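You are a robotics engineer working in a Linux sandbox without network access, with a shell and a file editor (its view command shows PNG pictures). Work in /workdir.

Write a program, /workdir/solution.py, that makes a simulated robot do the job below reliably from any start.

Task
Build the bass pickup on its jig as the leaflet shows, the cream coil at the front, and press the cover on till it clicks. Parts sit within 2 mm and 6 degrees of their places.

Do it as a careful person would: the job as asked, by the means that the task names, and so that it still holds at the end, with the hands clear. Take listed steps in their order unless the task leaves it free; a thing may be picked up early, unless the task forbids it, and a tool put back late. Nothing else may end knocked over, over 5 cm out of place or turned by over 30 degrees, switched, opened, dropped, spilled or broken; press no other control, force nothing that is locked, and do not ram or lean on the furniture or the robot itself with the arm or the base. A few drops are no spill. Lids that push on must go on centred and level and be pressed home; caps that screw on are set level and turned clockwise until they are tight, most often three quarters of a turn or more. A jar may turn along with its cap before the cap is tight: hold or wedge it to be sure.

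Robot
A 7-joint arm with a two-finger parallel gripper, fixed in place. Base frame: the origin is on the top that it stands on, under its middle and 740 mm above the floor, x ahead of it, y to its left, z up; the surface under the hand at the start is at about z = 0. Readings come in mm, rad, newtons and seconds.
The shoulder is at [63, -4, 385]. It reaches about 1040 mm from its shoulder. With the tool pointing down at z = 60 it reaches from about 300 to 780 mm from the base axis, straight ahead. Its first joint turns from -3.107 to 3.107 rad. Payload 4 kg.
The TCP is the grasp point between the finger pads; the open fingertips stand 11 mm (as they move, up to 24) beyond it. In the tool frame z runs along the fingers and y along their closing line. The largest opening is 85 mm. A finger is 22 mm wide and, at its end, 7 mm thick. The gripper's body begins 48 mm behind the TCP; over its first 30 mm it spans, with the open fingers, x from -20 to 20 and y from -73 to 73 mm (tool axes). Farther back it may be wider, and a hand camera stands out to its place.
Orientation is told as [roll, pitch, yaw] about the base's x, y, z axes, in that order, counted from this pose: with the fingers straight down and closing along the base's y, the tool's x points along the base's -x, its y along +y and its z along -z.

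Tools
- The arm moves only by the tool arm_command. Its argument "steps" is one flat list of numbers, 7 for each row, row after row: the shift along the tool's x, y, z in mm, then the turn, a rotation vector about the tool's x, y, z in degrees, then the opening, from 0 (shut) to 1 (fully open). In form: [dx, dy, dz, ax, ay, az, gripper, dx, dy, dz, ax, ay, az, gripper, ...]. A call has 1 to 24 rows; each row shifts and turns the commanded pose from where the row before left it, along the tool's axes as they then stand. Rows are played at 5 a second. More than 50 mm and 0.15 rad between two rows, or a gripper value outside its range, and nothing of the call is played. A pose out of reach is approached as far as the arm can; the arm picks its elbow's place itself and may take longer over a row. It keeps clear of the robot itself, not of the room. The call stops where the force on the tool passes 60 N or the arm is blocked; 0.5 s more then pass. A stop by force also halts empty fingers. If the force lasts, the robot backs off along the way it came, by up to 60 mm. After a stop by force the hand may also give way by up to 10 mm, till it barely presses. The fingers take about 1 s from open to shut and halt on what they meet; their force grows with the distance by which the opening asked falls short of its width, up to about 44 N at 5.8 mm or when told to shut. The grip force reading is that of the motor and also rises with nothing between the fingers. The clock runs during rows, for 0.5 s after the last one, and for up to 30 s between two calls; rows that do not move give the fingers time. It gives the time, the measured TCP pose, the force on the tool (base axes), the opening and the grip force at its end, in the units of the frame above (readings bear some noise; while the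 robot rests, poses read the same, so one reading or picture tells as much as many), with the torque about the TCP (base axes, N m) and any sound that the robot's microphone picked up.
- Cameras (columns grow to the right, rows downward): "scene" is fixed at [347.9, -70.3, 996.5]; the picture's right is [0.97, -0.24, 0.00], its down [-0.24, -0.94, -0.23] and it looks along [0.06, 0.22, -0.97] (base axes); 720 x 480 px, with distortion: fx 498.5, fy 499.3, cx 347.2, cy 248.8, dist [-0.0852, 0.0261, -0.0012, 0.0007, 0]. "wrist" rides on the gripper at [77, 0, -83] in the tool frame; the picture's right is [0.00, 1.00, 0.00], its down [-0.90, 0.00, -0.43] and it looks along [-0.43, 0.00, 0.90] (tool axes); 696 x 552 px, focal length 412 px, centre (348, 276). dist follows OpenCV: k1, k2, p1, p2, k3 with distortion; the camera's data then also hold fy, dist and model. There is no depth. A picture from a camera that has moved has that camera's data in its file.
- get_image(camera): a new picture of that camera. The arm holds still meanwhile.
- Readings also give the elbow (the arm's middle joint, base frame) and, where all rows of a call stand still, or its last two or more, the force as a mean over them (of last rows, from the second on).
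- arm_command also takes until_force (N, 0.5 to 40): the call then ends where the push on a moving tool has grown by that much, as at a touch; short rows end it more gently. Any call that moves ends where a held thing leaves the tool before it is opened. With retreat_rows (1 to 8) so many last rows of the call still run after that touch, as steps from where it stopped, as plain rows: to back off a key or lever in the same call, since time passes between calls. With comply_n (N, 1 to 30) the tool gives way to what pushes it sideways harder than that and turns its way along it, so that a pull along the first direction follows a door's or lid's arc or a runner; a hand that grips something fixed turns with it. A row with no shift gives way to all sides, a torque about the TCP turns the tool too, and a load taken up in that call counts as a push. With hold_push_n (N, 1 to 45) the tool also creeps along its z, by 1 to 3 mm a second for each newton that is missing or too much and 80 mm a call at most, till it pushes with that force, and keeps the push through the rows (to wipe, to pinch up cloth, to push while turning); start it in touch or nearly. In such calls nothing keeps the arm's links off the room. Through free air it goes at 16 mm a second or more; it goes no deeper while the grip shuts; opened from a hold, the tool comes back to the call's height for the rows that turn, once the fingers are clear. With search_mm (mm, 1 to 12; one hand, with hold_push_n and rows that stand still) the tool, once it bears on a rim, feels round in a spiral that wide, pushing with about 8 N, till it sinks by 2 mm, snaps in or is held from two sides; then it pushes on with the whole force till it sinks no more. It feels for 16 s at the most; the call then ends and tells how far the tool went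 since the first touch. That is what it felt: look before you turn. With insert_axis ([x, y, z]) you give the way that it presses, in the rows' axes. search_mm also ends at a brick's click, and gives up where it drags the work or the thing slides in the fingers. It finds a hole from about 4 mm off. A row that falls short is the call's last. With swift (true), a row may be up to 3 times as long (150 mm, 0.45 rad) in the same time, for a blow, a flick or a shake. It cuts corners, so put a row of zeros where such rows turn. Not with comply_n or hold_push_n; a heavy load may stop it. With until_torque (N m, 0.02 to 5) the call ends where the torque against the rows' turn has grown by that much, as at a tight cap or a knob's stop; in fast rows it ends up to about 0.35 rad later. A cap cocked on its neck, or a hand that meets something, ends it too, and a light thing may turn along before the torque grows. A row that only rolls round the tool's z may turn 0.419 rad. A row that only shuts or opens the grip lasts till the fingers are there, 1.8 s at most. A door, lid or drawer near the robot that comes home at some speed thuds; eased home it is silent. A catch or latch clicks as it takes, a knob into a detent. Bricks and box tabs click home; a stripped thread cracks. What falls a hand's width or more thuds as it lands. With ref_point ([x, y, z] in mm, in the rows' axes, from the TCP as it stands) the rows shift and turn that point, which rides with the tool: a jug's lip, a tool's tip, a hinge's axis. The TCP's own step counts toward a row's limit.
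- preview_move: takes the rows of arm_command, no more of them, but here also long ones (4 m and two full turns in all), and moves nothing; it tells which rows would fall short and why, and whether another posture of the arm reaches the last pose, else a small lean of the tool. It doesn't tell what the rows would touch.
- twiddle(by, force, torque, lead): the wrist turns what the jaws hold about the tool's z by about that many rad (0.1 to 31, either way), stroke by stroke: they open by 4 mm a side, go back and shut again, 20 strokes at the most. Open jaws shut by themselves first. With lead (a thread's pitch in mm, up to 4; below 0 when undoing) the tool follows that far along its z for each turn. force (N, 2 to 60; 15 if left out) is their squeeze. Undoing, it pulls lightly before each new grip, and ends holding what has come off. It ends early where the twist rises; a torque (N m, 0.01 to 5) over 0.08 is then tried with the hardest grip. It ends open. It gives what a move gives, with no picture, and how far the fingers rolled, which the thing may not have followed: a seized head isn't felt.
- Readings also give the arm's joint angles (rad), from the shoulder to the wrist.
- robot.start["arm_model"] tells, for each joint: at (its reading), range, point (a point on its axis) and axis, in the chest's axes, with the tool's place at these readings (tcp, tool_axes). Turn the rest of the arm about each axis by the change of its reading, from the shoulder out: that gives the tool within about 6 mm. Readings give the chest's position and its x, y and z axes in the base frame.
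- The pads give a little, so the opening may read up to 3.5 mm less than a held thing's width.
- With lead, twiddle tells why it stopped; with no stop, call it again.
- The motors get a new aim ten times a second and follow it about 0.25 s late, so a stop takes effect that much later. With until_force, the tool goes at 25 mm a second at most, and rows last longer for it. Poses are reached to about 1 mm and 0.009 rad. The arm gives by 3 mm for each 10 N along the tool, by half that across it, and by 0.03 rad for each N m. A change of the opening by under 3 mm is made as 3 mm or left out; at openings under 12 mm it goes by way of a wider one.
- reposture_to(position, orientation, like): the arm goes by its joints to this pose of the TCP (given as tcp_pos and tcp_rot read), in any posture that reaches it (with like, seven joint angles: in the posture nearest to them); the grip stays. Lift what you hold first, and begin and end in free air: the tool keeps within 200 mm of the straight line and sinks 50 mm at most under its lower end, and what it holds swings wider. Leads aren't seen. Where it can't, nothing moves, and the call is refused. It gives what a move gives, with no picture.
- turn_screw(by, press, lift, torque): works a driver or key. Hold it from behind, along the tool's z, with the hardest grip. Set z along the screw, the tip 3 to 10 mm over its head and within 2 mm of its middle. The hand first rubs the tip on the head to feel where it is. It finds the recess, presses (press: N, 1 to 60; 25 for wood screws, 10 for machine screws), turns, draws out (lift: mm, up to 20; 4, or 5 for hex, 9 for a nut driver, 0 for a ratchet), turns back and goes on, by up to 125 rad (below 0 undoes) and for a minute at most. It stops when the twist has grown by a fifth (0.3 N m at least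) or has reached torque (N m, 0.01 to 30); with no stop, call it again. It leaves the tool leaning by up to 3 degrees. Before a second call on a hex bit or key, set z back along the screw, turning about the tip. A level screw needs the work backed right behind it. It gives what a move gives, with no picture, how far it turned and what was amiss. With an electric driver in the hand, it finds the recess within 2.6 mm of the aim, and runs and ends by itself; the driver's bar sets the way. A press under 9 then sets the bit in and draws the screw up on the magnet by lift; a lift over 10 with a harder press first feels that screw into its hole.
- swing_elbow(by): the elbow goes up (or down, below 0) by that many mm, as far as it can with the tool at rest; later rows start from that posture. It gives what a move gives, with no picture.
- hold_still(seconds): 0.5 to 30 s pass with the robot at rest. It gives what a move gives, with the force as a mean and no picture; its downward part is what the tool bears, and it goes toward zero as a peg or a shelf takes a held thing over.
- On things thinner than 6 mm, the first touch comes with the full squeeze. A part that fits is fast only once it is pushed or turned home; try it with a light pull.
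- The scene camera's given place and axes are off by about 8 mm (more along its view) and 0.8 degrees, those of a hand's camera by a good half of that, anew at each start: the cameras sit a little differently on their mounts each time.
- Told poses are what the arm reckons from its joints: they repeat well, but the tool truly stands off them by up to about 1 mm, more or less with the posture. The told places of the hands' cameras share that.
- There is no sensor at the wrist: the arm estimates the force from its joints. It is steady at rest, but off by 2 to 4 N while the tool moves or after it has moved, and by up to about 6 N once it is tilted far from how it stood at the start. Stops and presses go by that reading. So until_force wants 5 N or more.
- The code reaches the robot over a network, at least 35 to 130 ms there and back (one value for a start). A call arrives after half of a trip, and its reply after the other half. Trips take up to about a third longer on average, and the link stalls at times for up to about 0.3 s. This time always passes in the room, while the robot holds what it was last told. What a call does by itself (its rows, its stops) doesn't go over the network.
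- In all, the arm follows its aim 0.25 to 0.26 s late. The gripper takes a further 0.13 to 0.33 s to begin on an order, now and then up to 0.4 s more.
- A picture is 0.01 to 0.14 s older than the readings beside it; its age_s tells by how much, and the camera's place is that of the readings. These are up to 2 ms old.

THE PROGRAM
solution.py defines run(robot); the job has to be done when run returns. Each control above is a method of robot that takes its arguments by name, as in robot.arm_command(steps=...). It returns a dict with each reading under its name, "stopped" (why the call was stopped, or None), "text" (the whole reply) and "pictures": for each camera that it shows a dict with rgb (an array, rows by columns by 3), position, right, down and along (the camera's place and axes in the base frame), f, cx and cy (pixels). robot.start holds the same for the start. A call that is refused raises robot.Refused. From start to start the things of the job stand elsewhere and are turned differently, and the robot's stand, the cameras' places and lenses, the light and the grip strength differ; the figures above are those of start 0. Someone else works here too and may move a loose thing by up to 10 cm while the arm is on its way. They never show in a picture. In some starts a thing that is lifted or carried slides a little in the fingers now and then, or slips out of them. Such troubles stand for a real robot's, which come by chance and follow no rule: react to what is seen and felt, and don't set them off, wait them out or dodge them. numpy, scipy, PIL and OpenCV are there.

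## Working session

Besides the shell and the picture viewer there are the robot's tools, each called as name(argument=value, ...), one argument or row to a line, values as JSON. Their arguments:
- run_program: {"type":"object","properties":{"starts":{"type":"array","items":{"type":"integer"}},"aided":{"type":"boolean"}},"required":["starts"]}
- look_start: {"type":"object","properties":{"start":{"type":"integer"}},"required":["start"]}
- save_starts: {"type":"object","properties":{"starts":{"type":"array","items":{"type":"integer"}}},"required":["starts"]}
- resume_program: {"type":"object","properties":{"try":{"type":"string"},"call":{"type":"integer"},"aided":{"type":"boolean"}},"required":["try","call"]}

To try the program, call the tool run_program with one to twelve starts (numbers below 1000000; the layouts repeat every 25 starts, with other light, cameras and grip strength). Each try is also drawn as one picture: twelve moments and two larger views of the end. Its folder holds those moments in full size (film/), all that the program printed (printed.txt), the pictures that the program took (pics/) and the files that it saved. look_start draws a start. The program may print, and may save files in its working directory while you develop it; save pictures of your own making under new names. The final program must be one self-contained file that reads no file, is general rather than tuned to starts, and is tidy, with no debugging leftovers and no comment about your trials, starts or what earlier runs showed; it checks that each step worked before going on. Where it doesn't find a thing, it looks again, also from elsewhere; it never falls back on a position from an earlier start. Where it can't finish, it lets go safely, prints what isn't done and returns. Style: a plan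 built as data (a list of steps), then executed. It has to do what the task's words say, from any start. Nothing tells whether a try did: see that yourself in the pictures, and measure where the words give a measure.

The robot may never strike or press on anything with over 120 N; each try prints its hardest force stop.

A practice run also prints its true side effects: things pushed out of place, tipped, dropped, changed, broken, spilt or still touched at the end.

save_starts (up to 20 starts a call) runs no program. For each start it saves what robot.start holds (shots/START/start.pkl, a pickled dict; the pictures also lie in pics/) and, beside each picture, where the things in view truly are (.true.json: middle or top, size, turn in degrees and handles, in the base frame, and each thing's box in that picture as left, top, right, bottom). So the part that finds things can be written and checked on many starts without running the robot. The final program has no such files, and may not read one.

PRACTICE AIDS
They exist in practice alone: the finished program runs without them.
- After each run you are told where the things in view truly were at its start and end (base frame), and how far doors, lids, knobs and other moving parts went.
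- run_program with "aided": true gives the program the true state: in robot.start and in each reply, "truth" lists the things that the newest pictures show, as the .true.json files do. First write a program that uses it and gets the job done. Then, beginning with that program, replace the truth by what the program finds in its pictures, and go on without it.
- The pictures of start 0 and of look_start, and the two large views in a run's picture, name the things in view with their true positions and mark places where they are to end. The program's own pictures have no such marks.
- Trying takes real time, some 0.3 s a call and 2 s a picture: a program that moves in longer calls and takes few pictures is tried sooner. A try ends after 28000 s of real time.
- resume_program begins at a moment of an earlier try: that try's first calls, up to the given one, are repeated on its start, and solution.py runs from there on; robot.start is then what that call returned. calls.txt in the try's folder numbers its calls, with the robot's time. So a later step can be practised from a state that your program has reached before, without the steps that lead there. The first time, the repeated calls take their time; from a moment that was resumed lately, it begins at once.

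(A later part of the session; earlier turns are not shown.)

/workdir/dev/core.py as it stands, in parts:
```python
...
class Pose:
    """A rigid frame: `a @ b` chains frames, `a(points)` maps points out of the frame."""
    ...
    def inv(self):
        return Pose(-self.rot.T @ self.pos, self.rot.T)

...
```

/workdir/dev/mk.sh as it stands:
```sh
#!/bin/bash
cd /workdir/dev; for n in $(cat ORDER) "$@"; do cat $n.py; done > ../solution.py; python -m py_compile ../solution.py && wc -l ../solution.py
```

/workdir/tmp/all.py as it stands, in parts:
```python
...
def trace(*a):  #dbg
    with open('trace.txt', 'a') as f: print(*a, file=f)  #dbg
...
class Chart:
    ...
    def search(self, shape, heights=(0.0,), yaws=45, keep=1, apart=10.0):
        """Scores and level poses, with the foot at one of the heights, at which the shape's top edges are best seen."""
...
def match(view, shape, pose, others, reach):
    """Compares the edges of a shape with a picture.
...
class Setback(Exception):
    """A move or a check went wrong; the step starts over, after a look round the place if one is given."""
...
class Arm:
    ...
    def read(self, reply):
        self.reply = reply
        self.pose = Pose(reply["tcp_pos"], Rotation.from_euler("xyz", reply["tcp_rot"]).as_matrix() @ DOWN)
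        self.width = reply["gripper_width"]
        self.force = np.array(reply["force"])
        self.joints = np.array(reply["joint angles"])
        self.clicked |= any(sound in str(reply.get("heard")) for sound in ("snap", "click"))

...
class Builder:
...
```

```bash
cd /workdir; dev/mk.sh; grep -h "^LOST" runs/0[2-5]*/trace.txt | sed 's/ \[.*//' | sort | uniq -c; cat dev/inj.py
```

```text
1877 ../solution.py
     31 LOST bar
     25 LOST base plate
     21 LOST black coil
      2 LOST black coil on edge
     10 LOST cover
     23 LOST cream coil
      1 LOST lying pole piece
     40 LOST pole piece
     50 LOST spacer
_take, _aim = Builder.take, Builder.aim_at  #dbg
_rng = np.random.default_rng()  #dbg
_P = {'base plate': .5, 'bar': .4, 'spacer': .3, 'cream coil': .5, 'black coil': .4, 'pole piece': .15, 'cover': .5}  #dbg
_Q = {'bar': .3, 'spacer': .3, 'black coil': .3}  #dbg
_n = {}  #dbg
def take_inj(self, thing, grasp):  #dbg
    part = thing.kind.part  #dbg
    if not grasp.direct or _n.get(part, 0) >= 2 or _rng.random() > _P[part]:  #dbg
        return _take(self, thing, grasp)  #dbg
    global lifted  #dbg
    keep = lifted  #dbg
    h = _rng.uniform(22, 55)  #dbg
    lifted = lambda tool: [tool.raised(12), tool.raised(h).nudged(np.r_[0, 0, 0, _rng.normal(0, 0.05, 2), 0])]  #dbg
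    try: _take(self, thing, grasp)  #dbg
    finally: lifted = keep  #dbg
    _n[part] = _n.get(part, 0) + 1  #dbg
    trace('INJ', part, round(h))  #dbg
    self.arm.move([max(12.5, grasp.width + 5)] * 2)  #dbg
    self.arm.move([self.arm.aim.raised(20)])  #dbg
    raise Setback("the arm was stopped on its way")  #dbg
def aim_inj(self, step):  #dbg
    if _n.get(step.part, 0) >= 2 or _rng.random() > _Q.get(step.part, 0):  #dbg
        return _aim(self, step)  #dbg
    _n[step.part] = _n.get(step.part, 0) + 1  #dbg
    def glide(path):  #dbg
        k = _rng.integers(1, len(path) + 1)  #dbg
        self.arm.move(path[:k] + [max(12.5, self.grasp.width + 5)] * 2)  #dbg
        trace('INJ carry', step.part, np.round(self.bench.jig.inv()(self.arm.pose.pos)))  #dbg
        self.arm.move(path[k - 1:k + 3])  #dbg
        raise Setback("the arm was stopped on its way")  #dbg
    self.arm.glide = glide  #dbg
    try: return _aim(self, step)  #dbg
    finally: del self.arm.glide  #dbg
Builder.take, Builder.aim_at = take_inj, aim_inj  #dbg
```

run_program(
  starts=[224,225,226,227,228,229,230,231,232,233,234,235],
  aided=true,
)

```text
start 224: the program ran to its end; ended at 515 s after 258 calls; force stops 0; side effects: none; picture: runs/055_start224/film.png
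truly, at the start (base frame, mm): pickup base plate middle [641.0, -496.0, 10.0], turned 156.0 degrees; ceramic bar middle [706.0, -192.0, 5.0], turned -127.0 degrees; maple spacer middle [519.0, -115.0, 14.0], turned -45.0 degrees; cream coil middle [811.0, -336.0, 6.0], turned -39.0 degrees; maple spacer middle [567.0, -66.0, 14.0], turned -45.0 degrees; black coil middle [635.0, -181.0, 6.0], turned -163.0 degrees; pole piece middle [639.0, -84.0, 12.0], turned -127.0 degrees; pole piece middle [697.0, -263.0, 12.0], turned -87.0 degrees; pole piece middle [290.0, -205.0, 12.0], turned -172.0 degrees; pole piece middle [571.0, -172.0, 12.0], turned 72.0 degrees; pole piece middle [603.0, -152.0, 12.0], turned -80.0 degrees; pole piece middle [524.0, 13.0, 12.0], turned 131.0 degrees; pole piece middle [756.0, -206.0, 12.0], turned -39.0 degrees; pole piece middle [580.0, -384.0, 12.0], turned 50.0 degrees; pickup cover middle [755.0, -368.0, 12.0], turned -51.0 degrees; leaflet middle [434.0, 278.0, 133.0], turned -45.0 degrees
truly, at the end (base frame, mm): pickup base plate middle [601.0, -276.0, 36.0], turned 135.0 degrees; ceramic bar middle [602.0, -277.0, 34.0], turned 135.0 degrees; cream coil middle [593.0, -285.0, 45.0], turned -45.0 degrees; black coil middle [609.0, -267.0, 45.0], turned 135.0 degrees; pole piece middle [603.0, -261.0, 41.0], turned -145.0 degrees; pole piece middle [573.0, -264.0, 41.0], turned -79.0 degrees; pole piece middle [630.0, -288.0, 41.0], turned -145.0 degrees; pole piece middle [586.0, -278.0, 41.0], turned 111.0 degrees; pole piece middle [613.0, -305.0, 41.0], turned -70.0 degrees; pole piece middle [616.0, -274.0, 41.0], turned 101.0 degrees; pole piece middle [589.0, -248.0, 41.0], turned -25.0 degrees; pole piece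 middle [599.0, -291.0, 41.0], turned 76.0 degrees; pickup cover middle [601.0, -276.0, 41.0], turned -45.0 degrees; pole block middle [455.0, -173.0, 8.0], turned -45.0 degrees; slotted block middle [543.0, -91.0, 6.0], turned -45.0 degrees; plate block middle [689.0, -435.0, 8.0], turned -45.0 degrees
The pickup is built.

start 225: the program ran to its end; ended at 510 s after 256 calls; force stops 0; side effects: none; picture: runs/055_start225/film.png
truly, at the start (base frame, mm): pickup base plate middle [604.0, 163.0, 22.0], turned 151.0 degrees; ceramic bar middle [214.0, 81.0, 5.0], turned -139.0 degrees; cream coil middle [494.0, 333.0, 6.0], turned 1.0 degrees; maple spacer middle [133.0, 372.0, 14.0], turned 8.0 degrees; black coil middle [389.0, 322.0, 6.0], turned 36.0 degrees; pole piece middle [257.0, 321.0, 12.0], turned 22.0 degrees; pole piece middle [364.0, 389.0, 12.0], turned 21.0 degrees; pole piece middle [310.0, 387.0, 12.0], turned -11.0 degrees; pole piece middle [474.0, 385.0, 12.0], turned -45.0 degrees; pole piece middle [303.0, 313.0, 12.0], turned 65.0 degrees; pickup cover middle [518.0, 271.0, 12.0], turned -9.0 degrees; plate block middle [535.0, 157.0, 8.0], turned 31.0 degrees
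truly, at the end (base frame, mm): pickup base plate middle [320.0, 230.0, 36.0], turned 180.0 degrees; ceramic bar middle [320.0, 231.0, 34.0], turned -180.0 degrees; cream coil middle [320.0, 218.0, 45.0], turned 0.0 degrees; maple spacer middle [321.0, 251.0, 34.0], turned 0.0 degrees; black coil middle [320.0, 242.0, 45.0], turned 0.0 degrees; pole piece middle [330.0, 218.0, 41.0], turned -2.0 degrees; pole piece middle [292.0, 218.0, 41.0], turned 146.0 degrees; pole piece middle [330.0, 242.0, 41.0], turned -8.0 degrees; pole piece middle [292.0, 242.0, 41.0], turned -56.0 degrees; pole piece middle [349.0, 219.0, 41.0], turned -123.0 degrees; pole piece middle [311.0, 242.0, 41.0], turned -46.0 degrees; pole piece middle [349.0, 242.0, 41.0], turned -45.0 degrees; pole piece middle [311.0, 218.0, 41.0], turned 38.0 degrees; pickup cover middle [320.0, 230.0, 41.0], turned 0.0 degrees; pole block middle [144.0, 200.0, 8.0], turned 0.0 degrees; slotted block middle [138.0, 338.0, 6.0], turned 8.0 degrees
The pickup is built.

start 226: the program ran to its end; ended at 593 s after 299 calls; force stops 0; side effects: none; picture: runs/055_start226/film.png
truly, at the start (base frame, mm): pickup base plate middle [741.0, -537.0, 20.0], turned -64.0 degrees; ceramic bar middle [569.0, -55.0, 14.0], turned -59.0 degrees; maple spacer middle [540.0, -73.0, 14.0], turned -59.0 degrees; cream coil middle [825.0, -323.0, 6.0], turned -18.0 degrees; maple spacer middle [598.0, -38.0, 14.0], turned -59.0 degrees; black coil middle [745.0, -252.0, 6.0], turned -64.0 degrees; pole piece middle [626.0, -144.0, 12.0], turned -81.0 degrees; pole piece middle [416.0, -265.0, 12.0], turned 110.0 degrees; pole piece middle [460.0, -284.0, 12.0], turned 24.0 degrees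; pole piece middle [647.0, -179.0, 12.0], turned -70.0 degrees; pole piece middle [657.0, -224.0, 12.0], turned 115.0 degrees; pole piece middle [538.0, 35.0, 12.0], turned 72.0 degrees; pole piece middle [492.0, -115.0, 12.0], turned -65.0 degrees; pole piece middle [363.0, -131.0, 12.0], turned -11.0 degrees; pickup cover middle [749.0, -380.0, 12.0], turned -57.0 degrees; pole block middle [455.0, -173.0, 8.0], turned -45.0 degrees
truly, at the end (base frame, mm): pickup base plate middle [601.0, -276.0, 36.0], turned 135.0 degrees; ceramic bar middle [601.0, -277.0, 34.0], turned -45.0 degrees; cream coil middle [593.0, -285.0, 45.0], turned -45.0 degrees; black coil middle [609.0, -268.0, 45.0], turned -45.0 degrees; pole piece middle [600.0, -291.0, 41.0], turned -96.0 degrees; pole piece middle [589.0, -248.0, 41.0], turned 126.0 degrees; pole piece middle [613.0, -305.0, 41.0], turned 40.0 degrees; pole piece middle [586.0, -278.0, 41.0], turned -79.0 degrees; pole piece middle [573.0, -265.0, 41.0], turned 126.0 degrees; pole piece middle [630.0, -288.0, 41.0], turned 65.0 degrees; pole piece middle [603.0, -261.0, 41.0], turned -60.0 degrees; pole piece middle [616.0, -275.0, 41.0], turned -5.0 degrees; pickup cover middle [601.0, -276.0, 41.0], turned -45.0 degrees; pole block middle [455.0, -173.0, 8.0], turned -45.0 degrees; slotted block middle [568.0, -56.0, 6.0], turned -59.0 degrees; plate block middle [689.0, -473.0, 8.0], turned -31.0 degrees
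The pickup is built.

start 227: the program ran to its end; ended at 576 s after 279 calls; force stops 0; side effects: none; picture: runs/055_start227/film.png
truly, at the start (base frame, mm): pickup base plate middle [13.0, -687.0, 18.0], turned 31.0 degrees; ceramic bar middle [101.0, -507.0, 5.0], turned 42.0 degrees; maple spacer middle [254.0, -335.0, 14.0], turned -81.0 degrees; cream coil middle [360.0, -708.0, 6.0], turned -131.0 degrees; maple spacer middle [321.0, -324.0, 14.0], turned -81.0 degrees; black coil middle [364.0, -543.0, 6.0], turned -97.0 degrees; pole piece middle [-4.0, -292.0, 12.0], turned 144.0 degrees; pole piece middle [256.0, -633.0, 12.0], turned -131.0 degrees; pole piece middle [149.0, -639.0, 12.0], turned 67.0 degrees; pole piece middle [308.0, -533.0, 12.0], turned -103.0 degrees; pole piece middle [162.0, -291.0, 5.0], turned -180.0 degrees; pole piece middle [389.0, -476.0, 12.0], turned -49.0 degrees; pole piece middle [318.0, -569.0, 12.0], turned -164.0 degrees; pole piece middle [155.0, -562.0, 12.0], turned 159.0 degrees; pickup cover middle [222.0, -746.0, 12.0], turned -70.0 degrees; slotted block middle [287.0, -330.0, 6.0], turned -81.0 degrees
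truly, at the end (base frame, mm): pickup base plate middle [230.0, -520.0, 36.0], turned 90.0 degrees; ceramic bar middle [230.0, -520.0, 34.0], turned 90.0 degrees; cream coil middle [218.0, -520.0, 45.0], turned -90.0 degrees; maple spacer middle [251.0, -520.0, 34.0], turned -90.0 degrees; black coil middle [242.0, -520.0, 45.0], turned -90.0 degrees; pole piece middle [241.0, -530.0, 41.0], turned 169.0 degrees; pole piece middle [218.0, -549.0, 41.0], turned -116.0 degrees; pole piece middle [242.0, -492.0, 41.0], turned 86.0 degrees; pole piece middle [218.0, -492.0, 41.0], turned -100.0 degrees; pole piece middle [241.0, -549.0, 41.0], turned -117.0 degrees; pole piece middle [242.0, -511.0, 41.0], turned -53.0 degrees; pole piece middle [218.0, -530.0, 41.0], turned -168.0 degrees; pole piece middle [218.0, -511.0, 41.0], turned 169.0 degrees; pickup cover middle [230.0, -520.0, 41.0], turned -90.0 degrees; pole block middle [132.0, -376.0, 8.0], turned -97.0 degrees; slotted block middle [287.0, -330.0, 6.0], turned -81.0 degrees
The pickup is built.

start 228: the program ran to its end; ended at 555 s after 282 calls; force stops 0; side effects: none; picture: runs/055_start228/film.png
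truly, at the start (base frame, mm): pickup base plate middle [152.0, -593.0, 22.0], turned 176.0 degrees; ceramic bar middle [45.0, -328.0, 5.0], turned 130.0 degrees; maple spacer middle [263.0, -151.0, 14.0], turned -90.0 degrees; cream coil middle [388.0, -510.0, 6.0], turned -110.0 degrees; maple spacer middle [331.0, -152.0, 14.0], turned -90.0 degrees; black coil middle [311.0, -381.0, 6.0], turned -84.0 degrees; pole piece middle [395.0, -362.0, 12.0], turned 149.0 degrees; pole piece middle [310.0, -261.0, 12.0], turned -8.0 degrees; pole piece middle [329.0, -307.0, 12.0], turned 154.0 degrees; pole piece middle [360.0, -235.0, 12.0], turned -133.0 degrees; pole piece middle [374.0, -323.0, 12.0], turned 30.0 degrees; pole piece middle [82.0, -207.0, 12.0], turned -117.0 degrees; pole piece middle [123.0, -298.0, 12.0], turned 86.0 degrees; pole piece middle [241.0, -505.0, 12.0], turned 157.0 degrees; pickup cover middle [300.0, -530.0, 12.0], turned -84.0 degrees; leaflet middle [546.0, -361.0, 133.0], turned -95.0 degrees
truly, at the end (base frame, mm): pickup base plate middle [230.0, -320.0, 36.0], turned -90.0 degrees; ceramic bar middle [230.0, -320.0, 34.0], turned 90.0 degrees; cream coil middle [218.0, -320.0, 45.0], turned -89.0 degrees; maple spacer middle [251.0, -320.0, 34.0], turned -90.0 degrees; black coil middle [241.0, -320.0, 45.0], turned -90.0 degrees; pole piece middle [242.0, -310.0, 41.0], turned 124.0 degrees; pole piece middle [218.0, -291.0, 41.0], turned -25.0 degrees; pole piece middle [218.0, -310.0, 41.0], turned 147.0 degrees; pole piece middle [241.0, -291.0, 41.0], turned -162.0 degrees; pole piece middle [219.0, -348.0, 41.0], turned 16.0 degrees; pole piece middle [242.0, -348.0, 41.0], turned -93.0 degrees; pole piece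 middle [218.0, -329.0, 41.0], turned 109.0 degrees; pole piece middle [242.0, -329.0, 41.0], turned 173.0 degrees; pickup cover middle [230.0, -320.0, 41.0], turned -90.0 degrees; pole block middle [200.0, -144.0, 8.0], turned -90.0 degrees; slotted block middle [297.0, -152.0, 6.0], turned -90.0 degrees
The pickup is built.

start 229: the program ran to its end; ended at 613 s after 298 calls; force stops 0; side effects: none; picture: runs/055_start229/film.png
truly, at the start (base frame, mm): pickup base plate middle [737.0, -238.0, 18.0], turned 142.0 degrees; ceramic bar middle [402.0, -340.0, 5.0], turned 7.0 degrees; maple spacer middle [545.0, -138.0, 14.0], turned -45.0 degrees; cream coil middle [857.0, -315.0, 6.0], turned -63.0 degrees; maple spacer middle [593.0, -90.0, 14.0], turned -45.0 degrees; black coil middle [767.0, -252.0, 6.0], turned -67.0 degrees; pole piece middle [441.0, -399.0, 12.0], turned 8.0 degrees; pole piece middle [513.0, -382.0, 12.0], turned 129.0 degrees; pole piece middle [591.0, -137.0, 21.0], turned 84.0 degrees; pole piece middle [655.0, -135.0, 12.0], turned -31.0 degrees; pole piece middle [658.0, -176.0, 12.0], turned 145.0 degrees; pole piece middle [515.0, -309.0, 12.0], turned -58.0 degrees; pole piece middle [526.0, -177.0, 12.0], turned -38.0 degrees; pole piece middle [579.0, -402.0, 12.0], turned -32.0 degrees; pickup cover middle [829.0, -420.0, 12.0], turned -40.0 degrees; slotted block middle [569.0, -114.0, 6.0], turned -45.0 degrees
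truly, at the end (base frame, mm): pickup base plate middle [637.0, -311.0, 36.0], turned 135.0 degrees; ceramic bar middle [637.0, -312.0, 34.0], turned -45.0 degrees; maple spacer middle [622.0, -326.0, 34.0], turned -45.0 degrees; cream coil middle [628.0, -319.0, 45.0], turned 135.0 degrees; maple spacer middle [652.0, -297.0, 34.0], turned -45.0 degrees; black coil middle [645.0, -303.0, 45.0], turned -45.0 degrees; pole piece middle [665.0, -323.0, 41.0], turned 38.0 degrees; pole piece middle [649.0, -339.0, 41.0], turned 151.0 degrees; pole piece middle [651.0, -310.0, 41.0], turned 87.0 degrees; pole piece middle [638.0, -296.0, 41.0], turned -33.0 degrees; pole piece middle [635.0, -326.0, 41.0], turned 156.0 degrees; pole piece middle [622.0, -313.0, 41.0], turned -42.0 degrees; pole piece middle [625.0, -282.0, 41.0], turned -95.0 degrees; pole piece middle [608.0, -299.0, 41.0], turned -12.0 degrees; pickup cover middle [637.0, -311.0, 41.0], turned -45.0 degrees; pole block middle [491.0, -208.0, 8.0], turned -45.0 degrees
The pickup is built.

start 230: the program ran to its end; ended at 496 s after 246 calls; force stops 0; side effects: none; picture: runs/055_start230/film.png
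truly, at the start (base frame, mm): pickup base plate middle [118.0, -673.0, 10.0], turned 59.0 degrees; ceramic bar middle [137.0, -480.0, 5.0], turned 71.0 degrees; maple spacer middle [293.0, -239.0, 14.0], turned -90.0 degrees; cream coil middle [358.0, -590.0, 6.0], turned -109.0 degrees; maple spacer middle [361.0, -239.0, 14.0], turned -90.0 degrees; black coil middle [341.0, -362.0, 6.0], turned 73.0 degrees; pole piece middle [40.0, -411.0, 12.0], turned 6.0 degrees; pole piece middle [250.0, -317.0, 12.0], turned 175.0 degrees; pole piece middle [26.0, -314.0, 12.0], turned -37.0 degrees; pole piece middle [157.0, -370.0, 12.0], turned 119.0 degrees; pole piece middle [62.0, -551.0, 12.0], turned 171.0 degrees; pole piece middle [251.0, -533.0, 12.0], turned -177.0 degrees; pole piece middle [104.0, -288.0, 12.0], turned -159.0 degrees; pole piece middle [430.0, -255.0, 12.0], turned 180.0 degrees; pickup cover middle [283.0, -611.0, 12.0], turned -98.0 degrees; plate block middle [184.0, -612.0, 8.0], turned -78.0 degrees
truly, at the end (base frame, mm): pickup base plate middle [230.0, -420.0, 36.0], turned 90.0 degrees; ceramic bar middle [230.0, -420.0, 34.0], turned 90.0 degrees; maple spacer middle [209.0, -421.0, 34.0], turned -90.0 degrees; cream coil middle [218.0, -420.0, 45.0], turned -90.0 degrees; maple spacer middle [251.0, -421.0, 34.0], turned -91.0 degrees; black coil middle [242.0, -420.0, 45.0], turned 90.0 degrees; pole piece middle [242.0, -392.0, 41.0], turned 49.0 degrees; pole piece middle [218.0, -411.0, 41.0], turned 176.0 degrees; pole piece middle [242.0, -430.0, 41.0], turned -10.0 degrees; pole piece middle [218.0, -392.0, 41.0], turned 131.0 degrees; pole piece middle [242.0, -411.0, 41.0], turned -172.0 degrees; pole piece middle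 [219.0, -430.0, 41.0], turned -155.0 degrees; pole piece middle [218.0, -449.0, 41.0], turned -139.0 degrees; pole piece middle [242.0, -449.0, 41.0], turned 133.0 degrees; pickup cover middle [230.0, -420.0, 41.0], turned -90.0 degrees; pole block middle [200.0, -244.0, 8.0], turned -90.0 degrees
The pickup is built.

start 231: the program ran to its end; ended at 528 s after 262 calls; force stops 0; side effects: none; picture: runs/055_start231/film.png
truly, at the start (base frame, mm): pickup base plate middle [548.0, -458.0, 26.0], turned 176.0 degrees; ceramic bar middle [477.0, -351.0, 5.0], turned 7.0 degrees; maple spacer middle [519.0, -120.0, 14.0], turned -42.0 degrees; cream coil middle [863.0, -378.0, 6.0], turned 114.0 degrees; maple spacer middle [564.0, -69.0, 14.0], turned -42.0 degrees; black coil middle [645.0, -198.0, 6.0], turned -37.0 degrees; pole piece middle [728.0, -204.0, 12.0], turned -154.0 degrees; pole piece middle [439.0, -314.0, 12.0], turned 138.0 degrees; pole piece middle [817.0, -289.0, 12.0], turned 105.0 degrees; pole piece middle [497.0, -277.0, 12.0], turned -173.0 degrees; pole piece middle [465.0, -120.0, 12.0], turned 163.0 degrees; pole piece middle [641.0, -140.0, 12.0], turned 35.0 degrees; pole piece middle [682.0, -357.0, 12.0], turned 111.0 degrees; pole piece middle [701.0, -256.0, 12.0], turned 31.0 degrees; pickup cover middle [746.0, -401.0, 12.0], turned -43.0 degrees; slotted block middle [542.0, -95.0, 6.0], turned -42.0 degrees
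truly, at the end (base frame, mm): pickup base plate middle [601.0, -276.0, 36.0], turned -45.0 degrees; ceramic bar middle [601.0, -276.0, 34.0], turned -45.0 degrees; cream coil middle [593.0, -284.0, 45.0], turned 135.0 degrees; black coil middle [610.0, -268.0, 45.0], turned -45.0 degrees; pole piece middle [589.0, -248.0, 41.0], turned -146.0 degrees; pole piece middle [603.0, -261.0, 41.0], turned 169.0 degrees; pole piece middle [630.0, -288.0, 41.0], turned 101.0 degrees; pole piece middle [586.0, -277.0, 41.0], turned -171.0 degrees; pole piece middle [616.0, -274.0, 41.0], turned 124.0 degrees; pole piece middle [613.0, -304.0, 41.0], turned 32.0 degrees; pole piece middle [599.0, -291.0, 41.0], turned 135.0 degrees; pole piece middle [572.0, -264.0, 41.0], turned 38.0 degrees; pickup cover middle [601.0, -276.0, 41.0], turned -45.0 degrees; pole block middle [455.0, -173.0, 8.0], turned -45.0 degrees; slotted block middle [542.0, -95.0, 6.0], turned -42.0 degrees; plate block middle [584.0, -461.0, 8.0], turned -12.0 degrees
The pickup is built.

start 232: the program ran to its end; ended at 598 s after 295 calls; force stops 0; side effects: none; picture: runs/055_start232/film.png
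truly, at the start (base frame, mm): pickup base plate middle [481.0, 100.0, 10.0], turned -145.0 degrees; ceramic bar middle [249.0, 107.0, 5.0], turned 101.0 degrees; maple spacer middle [148.0, 286.0, 14.0], turned 0.0 degrees; cream coil middle [484.0, 394.0, 6.0], turned 0.0 degrees; maple spacer middle [148.0, 354.0, 14.0], turned 0.0 degrees; black coil middle [393.0, 343.0, 6.0], turned -111.0 degrees; pole piece middle [378.0, 156.0, 12.0], turned 157.0 degrees; pole piece middle [325.0, 293.0, 12.0], turned -98.0 degrees; pole piece middle [184.0, 111.0, 12.0], turned -122.0 degrees; pole piece middle [276.0, 381.0, 12.0], turned -31.0 degrees; pole piece middle [200.0, -6.0, 12.0], turned 146.0 degrees; pole piece middle [203.0, 387.0, 12.0], turned 54.0 degrees; pole piece middle [259.0, 328.0, 12.0], turned -104.0 degrees; pole piece middle [310.0, 392.0, 12.0], turned -63.0 degrees; pickup cover middle [512.0, 309.0, 12.0], turned 10.0 degrees; plate block middle [495.0, 180.0, 8.0], turned 0.0 degrees
truly, at the end (base frame, mm): pickup base plate middle [320.0, 230.0, 36.0], turned 0.0 degrees; ceramic bar middle [321.0, 230.0, 34.0], turned 0.0 degrees; maple spacer middle [321.0, 209.0, 34.0], turned 0.0 degrees; cream coil middle [320.0, 218.0, 45.0], turned 0.0 degrees; black coil middle [320.0, 241.0, 45.0], turned 180.0 degrees; pole piece middle [311.0, 218.0, 41.0], turned 148.0 degrees; pole piece middle [292.0, 218.0, 41.0], turned -168.0 degrees; pole piece middle [311.0, 241.0, 41.0], turned -126.0 degrees; pole piece middle [349.0, 218.0, 41.0], turned -59.0 degrees; pole piece middle [349.0, 242.0, 41.0], turned 169.0 degrees; pole piece middle [329.0, 242.0, 41.0], turned 22.0 degrees; pole piece middle [330.0, 219.0, 41.0], turned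 -139.0 degrees; pole piece middle [292.0, 242.0, 41.0], turned -64.0 degrees; pickup cover middle [320.0, 230.0, 41.0], turned 0.0 degrees; pole block middle [144.0, 200.0, 8.0], turned 0.0 degrees; plate block middle [495.0, 180.0, 8.0], turned 0.0 degrees
The pickup is built.

start 233: the program ran to its end; ended at 512 s after 248 calls; force stops 0; side effects: none; picture: runs/055_start233/film.png
truly, at the start (base frame, mm): pickup base plate middle [683.0, -529.0, 18.0], turned 38.0 degrees; ceramic bar middle [593.0, -161.0, 5.0], turned 44.0 degrees; maple spacer middle [513.0, -88.0, 14.0], turned -57.0 degrees; cream coil middle [762.0, -272.0, 6.0], turned -70.0 degrees; maple spacer middle [570.0, -51.0, 14.0], turned -57.0 degrees; black coil middle [693.0, -208.0, 6.0], turned 78.0 degrees; pole piece middle [628.0, -174.0, 12.0], turned 3.0 degrees; pole piece middle [619.0, -411.0, 12.0], turned 159.0 degrees; pole piece middle [684.0, -132.0, 12.0], turned -118.0 degrees; pole piece middle [459.0, -310.0, 12.0], turned -61.0 degrees; pole piece middle [510.0, -407.0, 12.0], turned -45.0 degrees; pole piece middle [450.0, -351.0, 12.0], turned -85.0 degrees; pole piece middle [330.0, -308.0, 12.0], turned -46.0 degrees; pole piece middle [430.0, -291.0, 12.0], turned -7.0 degrees; pickup cover middle [757.0, -387.0, 12.0], turned -43.0 degrees; leaflet middle [434.0, 278.0, 133.0], turned -45.0 degrees
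truly, at the end (base frame, mm): pickup base plate middle [601.0, -276.0, 36.0], turned 135.0 degrees; ceramic bar middle [602.0, -277.0, 34.0], turned -45.0 degrees; cream coil middle [593.0, -284.0, 45.0], turned -45.0 degrees; black coil middle [609.0, -267.0, 45.0], turned 134.0 degrees; pole piece middle [573.0, -264.0, 41.0], turned 9.0 degrees; pole piece middle [586.0, -278.0, 41.0], turned 178.0 degrees; pole piece middle [590.0, -247.0, 41.0], turned -121.0 degrees; pole piece middle [600.0, -291.0, 41.0], turned -33.0 degrees; pole piece middle [613.0, -305.0, 41.0], turned -31.0 degrees; pole piece middle [603.0, -261.0, 41.0], turned -59.0 degrees; pole piece middle [630.0, -288.0, 41.0], turned -13.0 degrees; pole piece middle [616.0, -274.0, 41.0], turned 13.0 degrees; pickup cover middle [601.0, -276.0, 41.0], turned -45.0 degrees; pole block middle [455.0, -173.0, 8.0], turned -45.0 degrees; slotted block middle [542.0, -69.0, 6.0], turned -57.0 degrees; leaflet middle [851.0, -102.0, 133.0], turned -41.0 degrees
The pickup is built.

start 234: the program ran to its end; ended at 677 s after 332 calls; force stops 0; side effects: none; picture: runs/055_start234/film.png
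truly, at the start (base frame, mm): pickup base plate middle [359.0, 99.0, 10.0], turned 180.0 degrees; ceramic bar middle [317.0, 51.0, 5.0], turned 7.0 degrees; maple spacer middle [134.0, 290.0, 14.0], turned 1.0 degrees; cream coil middle [450.0, 337.0, 6.0], turned -13.0 degrees; maple spacer middle [132.0, 358.0, 14.0], turned 1.0 degrees; black coil middle [364.0, 347.0, 6.0], turned -75.0 degrees; pole piece middle [284.0, 397.0, 12.0], turned 38.0 degrees; pole piece middle [152.0, 325.0, 21.0], turned 65.0 degrees; pole piece middle [302.0, 366.0, 12.0], turned -47.0 degrees; pole piece middle [438.0, 232.0, 12.0], turned 142.0 degrees; pole piece middle [466.0, 385.0, 12.0], turned -102.0 degrees; pole piece middle [138.0, 264.0, 12.0], turned -81.0 degrees; pole piece middle [460.0, 335.0, 12.0], turned -42.0 degrees; pole piece middle [215.0, 327.0, 12.0], turned -135.0 degrees; pickup cover middle [527.0, 241.0, 12.0], turned 0.0 degrees; leaflet middle [342.0, 530.0, 133.0], turned 2.0 degrees
truly, at the end (base frame, mm): pickup base plate middle [320.0, 230.0, 36.0], turned -180.0 degrees; ceramic bar middle [321.0, 230.0, 34.0], turned 0.0 degrees; cream coil middle [320.0, 218.0, 45.0], turned 0.0 degrees; maple spacer middle [321.0, 251.0, 34.0], turned 0.0 degrees; black coil middle [320.0, 242.0, 45.0], turned 180.0 degrees; pole piece middle [349.0, 218.0, 41.0], turned 9.0 degrees; pole piece middle [311.0, 242.0, 41.0], turned 9.0 degrees; pole piece middle [311.0, 219.0, 41.0], turned -68.0 degrees; pole piece middle [292.0, 219.0, 41.0], turned 146.0 degrees; pole piece middle [330.0, 242.0, 41.0], turned -124.0 degrees; pole piece middle [292.0, 242.0, 41.0], turned -112.0 degrees; pole piece middle [349.0, 242.0, 41.0], turned -169.0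 degrees; pole piece middle [330.0, 219.0, 41.0], turned -161.0 degrees; pickup cover middle [320.0, 230.0, 41.0], turned 0.0 degrees; pole block middle [144.0, 200.0, 8.0], turned 0.0 degrees; plate block middle [495.0, 180.0, 8.0], turned 0.0 degrees
The pickup is built.

start 235: the program ran to its end; ended at 541 s after 277 calls; force stops 0; side effects: none; picture: runs/055_start235/film.png
truly, at the start (base frame, mm): pickup base plate middle [537.0, -445.0, 10.0], turned 74.0 degrees; ceramic bar middle [553.0, -65.0, 14.0], turned -31.0 degrees; maple spacer middle [535.0, -94.0, 14.0], turned -31.0 degrees; cream coil middle [805.0, -240.0, 6.0], turned -28.0 degrees; maple spacer middle [570.0, -36.0, 14.0], turned -31.0 degrees; black coil middle [669.0, -165.0, 6.0], turned -29.0 degrees; pole piece middle [501.0, -325.0, 12.0], turned -175.0 degrees; pole piece middle [380.0, -256.0, 12.0], turned 174.0 degrees; pole piece middle [448.0, -365.0, 12.0], turned -143.0 degrees; pole piece middle [728.0, -240.0, 12.0], turned 27.0 degrees; pole piece middle [503.0, -283.0, 12.0], turned 41.0 degrees; pole piece middle [681.0, -272.0, 12.0], turned -41.0 degrees; pole piece middle [480.0, 21.0, 12.0], turned -8.0 degrees; pole piece middle [480.0, -352.0, 12.0], turned 27.0 degrees; pickup cover middle [767.0, -377.0, 12.0], turned -38.0 degrees; leaflet middle [434.0, 278.0, 133.0], turned -45.0 degrees
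truly, at the end (base frame, mm): pickup base plate middle [601.0, -276.0, 36.0], turned 135.0 degrees; ceramic bar middle [601.0, -277.0, 34.0], turned -45.0 degrees; cream coil middle [594.0, -284.0, 45.0], turned -46.0 degrees; black coil middle [610.0, -268.0, 45.0], turned -45.0 degrees; pole piece middle [600.0, -291.0, 41.0], turned -146.0 degrees; pole piece middle [616.0, -275.0, 41.0], turned -168.0 degrees; pole piece middle [603.0, -261.0, 41.0], turned -125.0 degrees; pole piece middle [613.0, -305.0, 41.0], turned 33.0 degrees; pole piece middle [586.0, -278.0, 41.0], turned 56.0 degrees; pole piece middle [573.0, -264.0, 41.0], turned -33.0 degrees; pole piece middle [630.0, -288.0, 41.0], turned -33.0 degrees; pole piece middle [589.0, -248.0, 41.0], turned 57.0 degrees; pickup cover middle [601.0, -276.0, 41.0], turned -45.0 degrees; plate block middle [629.0, -407.0, 8.0], turned -29.0 degrees; pole block middle [455.0, -173.0, 8.0], turned -45.0 degrees; slotted block middle [553.0, -65.0, 6.0], turned -31.0 degrees
The pickup is built.
```

```bash
cd /workdir; for d in runs/055_*; do echo "$(basename $d): $(grep -h 'SETBACK\|^LOST\|blocked\|^drag\|unflip\|  short' $d/trace.txt | sed 's/SETBACK //; s/ \[.*//; s/   short stopped in row [0-9]*: //' | uniq -c | sed 's/^ *//' | tr '\n' ';' | cut -c1-330)"; done; python - <<'E'
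import glob,re,collections,numpy as np
sc=collections.defaultdict(list); pecks=collections.Counter()
for f in sorted(glob.glob('/workdir/runs/055*/trace.txt')):
    seq=[];n=0
    for l in open(f):
        m=re.match(r'  seated \(.*\) ([0-9.]+) \[',l)
        if m: seq.append(float(m.group(1)))
        n+=l.startswith('  peck')
        if l.startswith('DONE'):
            k=' '.join(l.split()[1:5]) if 'pole' not in l else 'pole'
            if seq: sc[k].append((seq[-1],len(seq)))
            pecks[k,n]+=1
            seq=[];n=0
for k,v in sc.items(): v.sort(); print(k,v[:3],'multi',sum(b>1 for a,b in v))
print(sorted(pecks.items()))
E
grep -h "hardest" runs/055*/printed.txt | head -3
```

```text
055_start224: 
055_start225: 1 unflipped;
055_start226: 1 the held thing left the tool; the commanded pose is now the measured one;1 the arm was stopped on its way;1 LOST spacer;1 the held thing left the tool; the commanded pose is now the measured one;1 the arm was stopped on its way;1 LOST spacer;
055_start227: 
055_start228: 1 the base plate is not where it was;1 the held thing left the tool; the commanded pose is now the measured one;1 the arm was stopped on its way;1 LOST black coil;
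055_start229: 
055_start230: 
055_start231: 
055_start232: 1 the held thing left the tool; the commanded pose is now the measured one;1 the arm was stopped on its way;1 LOST spacer;
055_start233: 
055_start234: 1 the held thing left the tool; the commanded pose is now the measured one;1 the arm was stopped on its way;1 LOST spacer;1 blocked by pole piece;1 the held thing left the tool; the commanded pose is now the measured one;1 the arm was stopped on its way;1 LOST pole piece;
055_start235: 1 the base plate is not where it was;1 the fingers missed the black coil;1 the black coil is not where it was;
base plate onto the [(0.64, 1), (0.67, 1), (0.72, 1)] multi 0
ceramic bar into the [(0.76, 1), (0.83, 1), (0.86, 1)] multi 0
spacer into the front [(0.86, 1), (0.87, 1), (0.88, 1)] multi 0
spacer into the back [(0.7, 1), (0.71, 1), (0.71, 1)] multi 1
cream coil onto the [(0.74, 1), (0.75, 1), (0.82, 1)] multi 0
black coil onto the [(0.72, 1), (0.75, 1), (0.76, 1)] multi 0
pole [(0.44, 1), (0.45, 1), (0.47, 1)] multi 0
[(('base plate onto the', 1), 12), (('black coil onto the', 1), 11), (('black coil onto the', 2), 1), (('ceramic bar into the', 0), 12), (('cover on till it', 1), 12), (('cream coil onto the', 1), 12), (('pole', 1), 94), (('pole', 2), 2), (('spacer into the back', 0), 12), (('spacer into the front', 0), 12)]
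```

```bash
cd /workdir; python - <<'E'
import glob,re,numpy as np,collections
for f in sorted(glob.glob('/workdir/runs/0[2-5]*/trace.txt')):
    T=open(f).read().split('\n'); jig=None; out=[]
    for i,l in enumerate(T):
        m=re.match(r'  again \((\S+) (\S+) \S+ \| \S+ \S+ (\S+)\)',l) or re.match(r'jig \((\S+) (\S+) \S+ \| \S+ \S+ (\S+)\)',l)
        if m: jig=[float(x) for x in m.groups()]
        if l.startswith('LOST') and jig and not any('INJ' in x for x in T[i-4:i]):
            p=[np.array([float(x) for x in s.split()]) for s in re.findall(r'\[([^\]]*)\]',l)]
            row=re.search(r'row (\d+)',' '.join(T[i-4:i]))
            if len(p)<2 or not row: continue
            c,s=np.cos(np.radians(jig[2])),np.sin(np.radians(jig[2])); d=p[0][:2]-jig[:2]
            prev=[x for x in T[:i] if x.startswith(('take','  shut','  held','  ckpt','aside','  peck','  pic'))][-1].split()[0]
            print(l[5:].split(' [')[0][:6],'r%s'%row.group(1),'d%d'%np.hypot(*d),'z%d'%p[0][2],prev[:2],end=' | ')
E
```

```text
bar r7 d197 z56 sh | black  r6 d114 z44 sh | base p r6 d320 z40 sh | spacer r7 d22 z89 sh | spacer r7 d193 z60 sh | spacer r23 d171 z100 as | spacer r16 d201 z100 as | base p r8 d176 z38 sh | black  r8 d125 z58 sh | pole p r8 d197 z65 sh | spacer r8 d200 z43 sh | bar r7 d98 z38 sh | bar r8 d145 z57 sh | cream  r7 d272 z46 sh | spacer r4 d24 z56 ck | cream  r7 d239 z48 sh | cream  r8 d234 z57 sh | cream  r7 d217 z48 sh | pole p r7 d164 z56 sh | spacer r8 d215 z64 sh | cream  r9 d95 z100 sh | black  r7 d100 z49 sh | black  r8 d51 z100 sh | bar r8 d183 z56 sh | lying  r6 d197 z26 sh | spacer r9 d238 z73 sh | spacer r5 d200 z100 sh | black  r9 d101 z67 sh | spacer r7 d204 z47 sh | spacer r7 d192 z48 sh | pole p r4 d242 z100 sh | 
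```

```bash
cd /workdir; cat > dev/inj2.py <<'E'
_take, _aim, _play = Builder.take, Builder.aim_at, Arm.play  #dbg
_rng = np.random.default_rng()  #dbg
_P = {'base plate': .3, 'bar': .2, 'spacer': .2, 'cream coil': .3, 'black coil': .3, 'pole piece': .1, 'cover': .3}  #dbg
_Q = {'base plate': .35, 'bar': .2, 'spacer': .15, 'cream coil': .35, 'black coil': .3, 'pole piece': .25, 'cover': .6}  #dbg
_n = {}  #dbg
class Opening(Pose):  #dbg
    def __init__(self, pose, arm, width): self._pos, self.rot, self.arm, self.width = pose.pos, pose.rot, arm, width  #dbg
    @property  #dbg
    def pos(self):  #dbg
        if self.arm is not None and self.arm.playing: self.arm.opening, self.arm = self.width, None  #dbg
        return self._pos  #dbg
def drop_in(self, path, k, what):  #dbg
    arm = self.arm; arm.playing = False  #dbg
    path = list(path[:k + 5]); where = self.bench.jig.inv()(path[min(k + 1, len(path) - 1)].pos)  #dbg
    path[k] = Opening(path[k], arm, max(12.5, self.grasp.width + 4)); arm.playing = True  #dbg
    path += [arm.aim if not isinstance(path[-1], Pose) else Pose(path[-1]._pos if isinstance(path[-1], Opening) else path[-1].pos, path[-1].rot)] * 3  #dbg
    _play(arm, path); trace('INJ', what, self.held.kind.name, np.round(where))  #dbg
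    _n[self.held.kind.part] = _n.get(self.held.kind.part, 0) + 1  #dbg
    raise Setback("the arm was stopped on its way")  #dbg
def spare(part): return _n.get(part, 0) < (3 if part == 'pole piece' else 1)  #dbg
def take_inj(self, thing, grasp):  #dbg
    if not spare(thing.kind.part) or _rng.random() > _P[thing.kind.part]: return _take(self, thing, grasp)  #dbg
    def move(path):  #dbg
        if self.held is None: return Arm.move(self.arm, path)  #dbg
        drop_in(self, path, int(_rng.integers(3, len(path) - 1)), 'lift')  #dbg
    self.arm.move = move  #dbg
    try: return _take(self, thing, grasp)  #dbg
    finally: del self.arm.move  #dbg
def aim_inj(self, step):  #dbg
    if not spare(step.part) or _rng.random() > _Q[step.part]: return _aim(self, step)  #dbg
    self.arm.glide = lambda path: drop_in(self, path, int(_rng.integers(max(0, len(path) - 6), len(path))), 'carry')  #dbg
    try: return _aim(self, step)  #dbg
    finally: del self.arm.glide  #dbg
Builder.take, Builder.aim_at = take_inj, aim_inj  #dbg
TRIES = 9  #dbg
E
sed -n 30,50p dev/core.py; dev/mk.sh inj2
```

```text
def unit(vector):
    return vector / np.maximum(np.linalg.norm(vector, axis=-1, keepdims=True), 1e-9)


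def wrap(angle, period=2 * math.pi):
    return (angle + period / 2) % period - period / 2


class Pose:
    """A rigid frame: `a @ b` chains frames, `a(points)` maps points out of the frame."""

    def __init__(self, pos=(0, 0, 0), rot=None):
        self.pos = np.array(pos, float)
        self.rot = np.eye(3) if rot is None else np.array(rot, float)

    def __matmul__(self, other):
        return Pose(self(other.pos), self.rot @ other.rot)

    def __call__(self, points):
1912 ../solution.py
```

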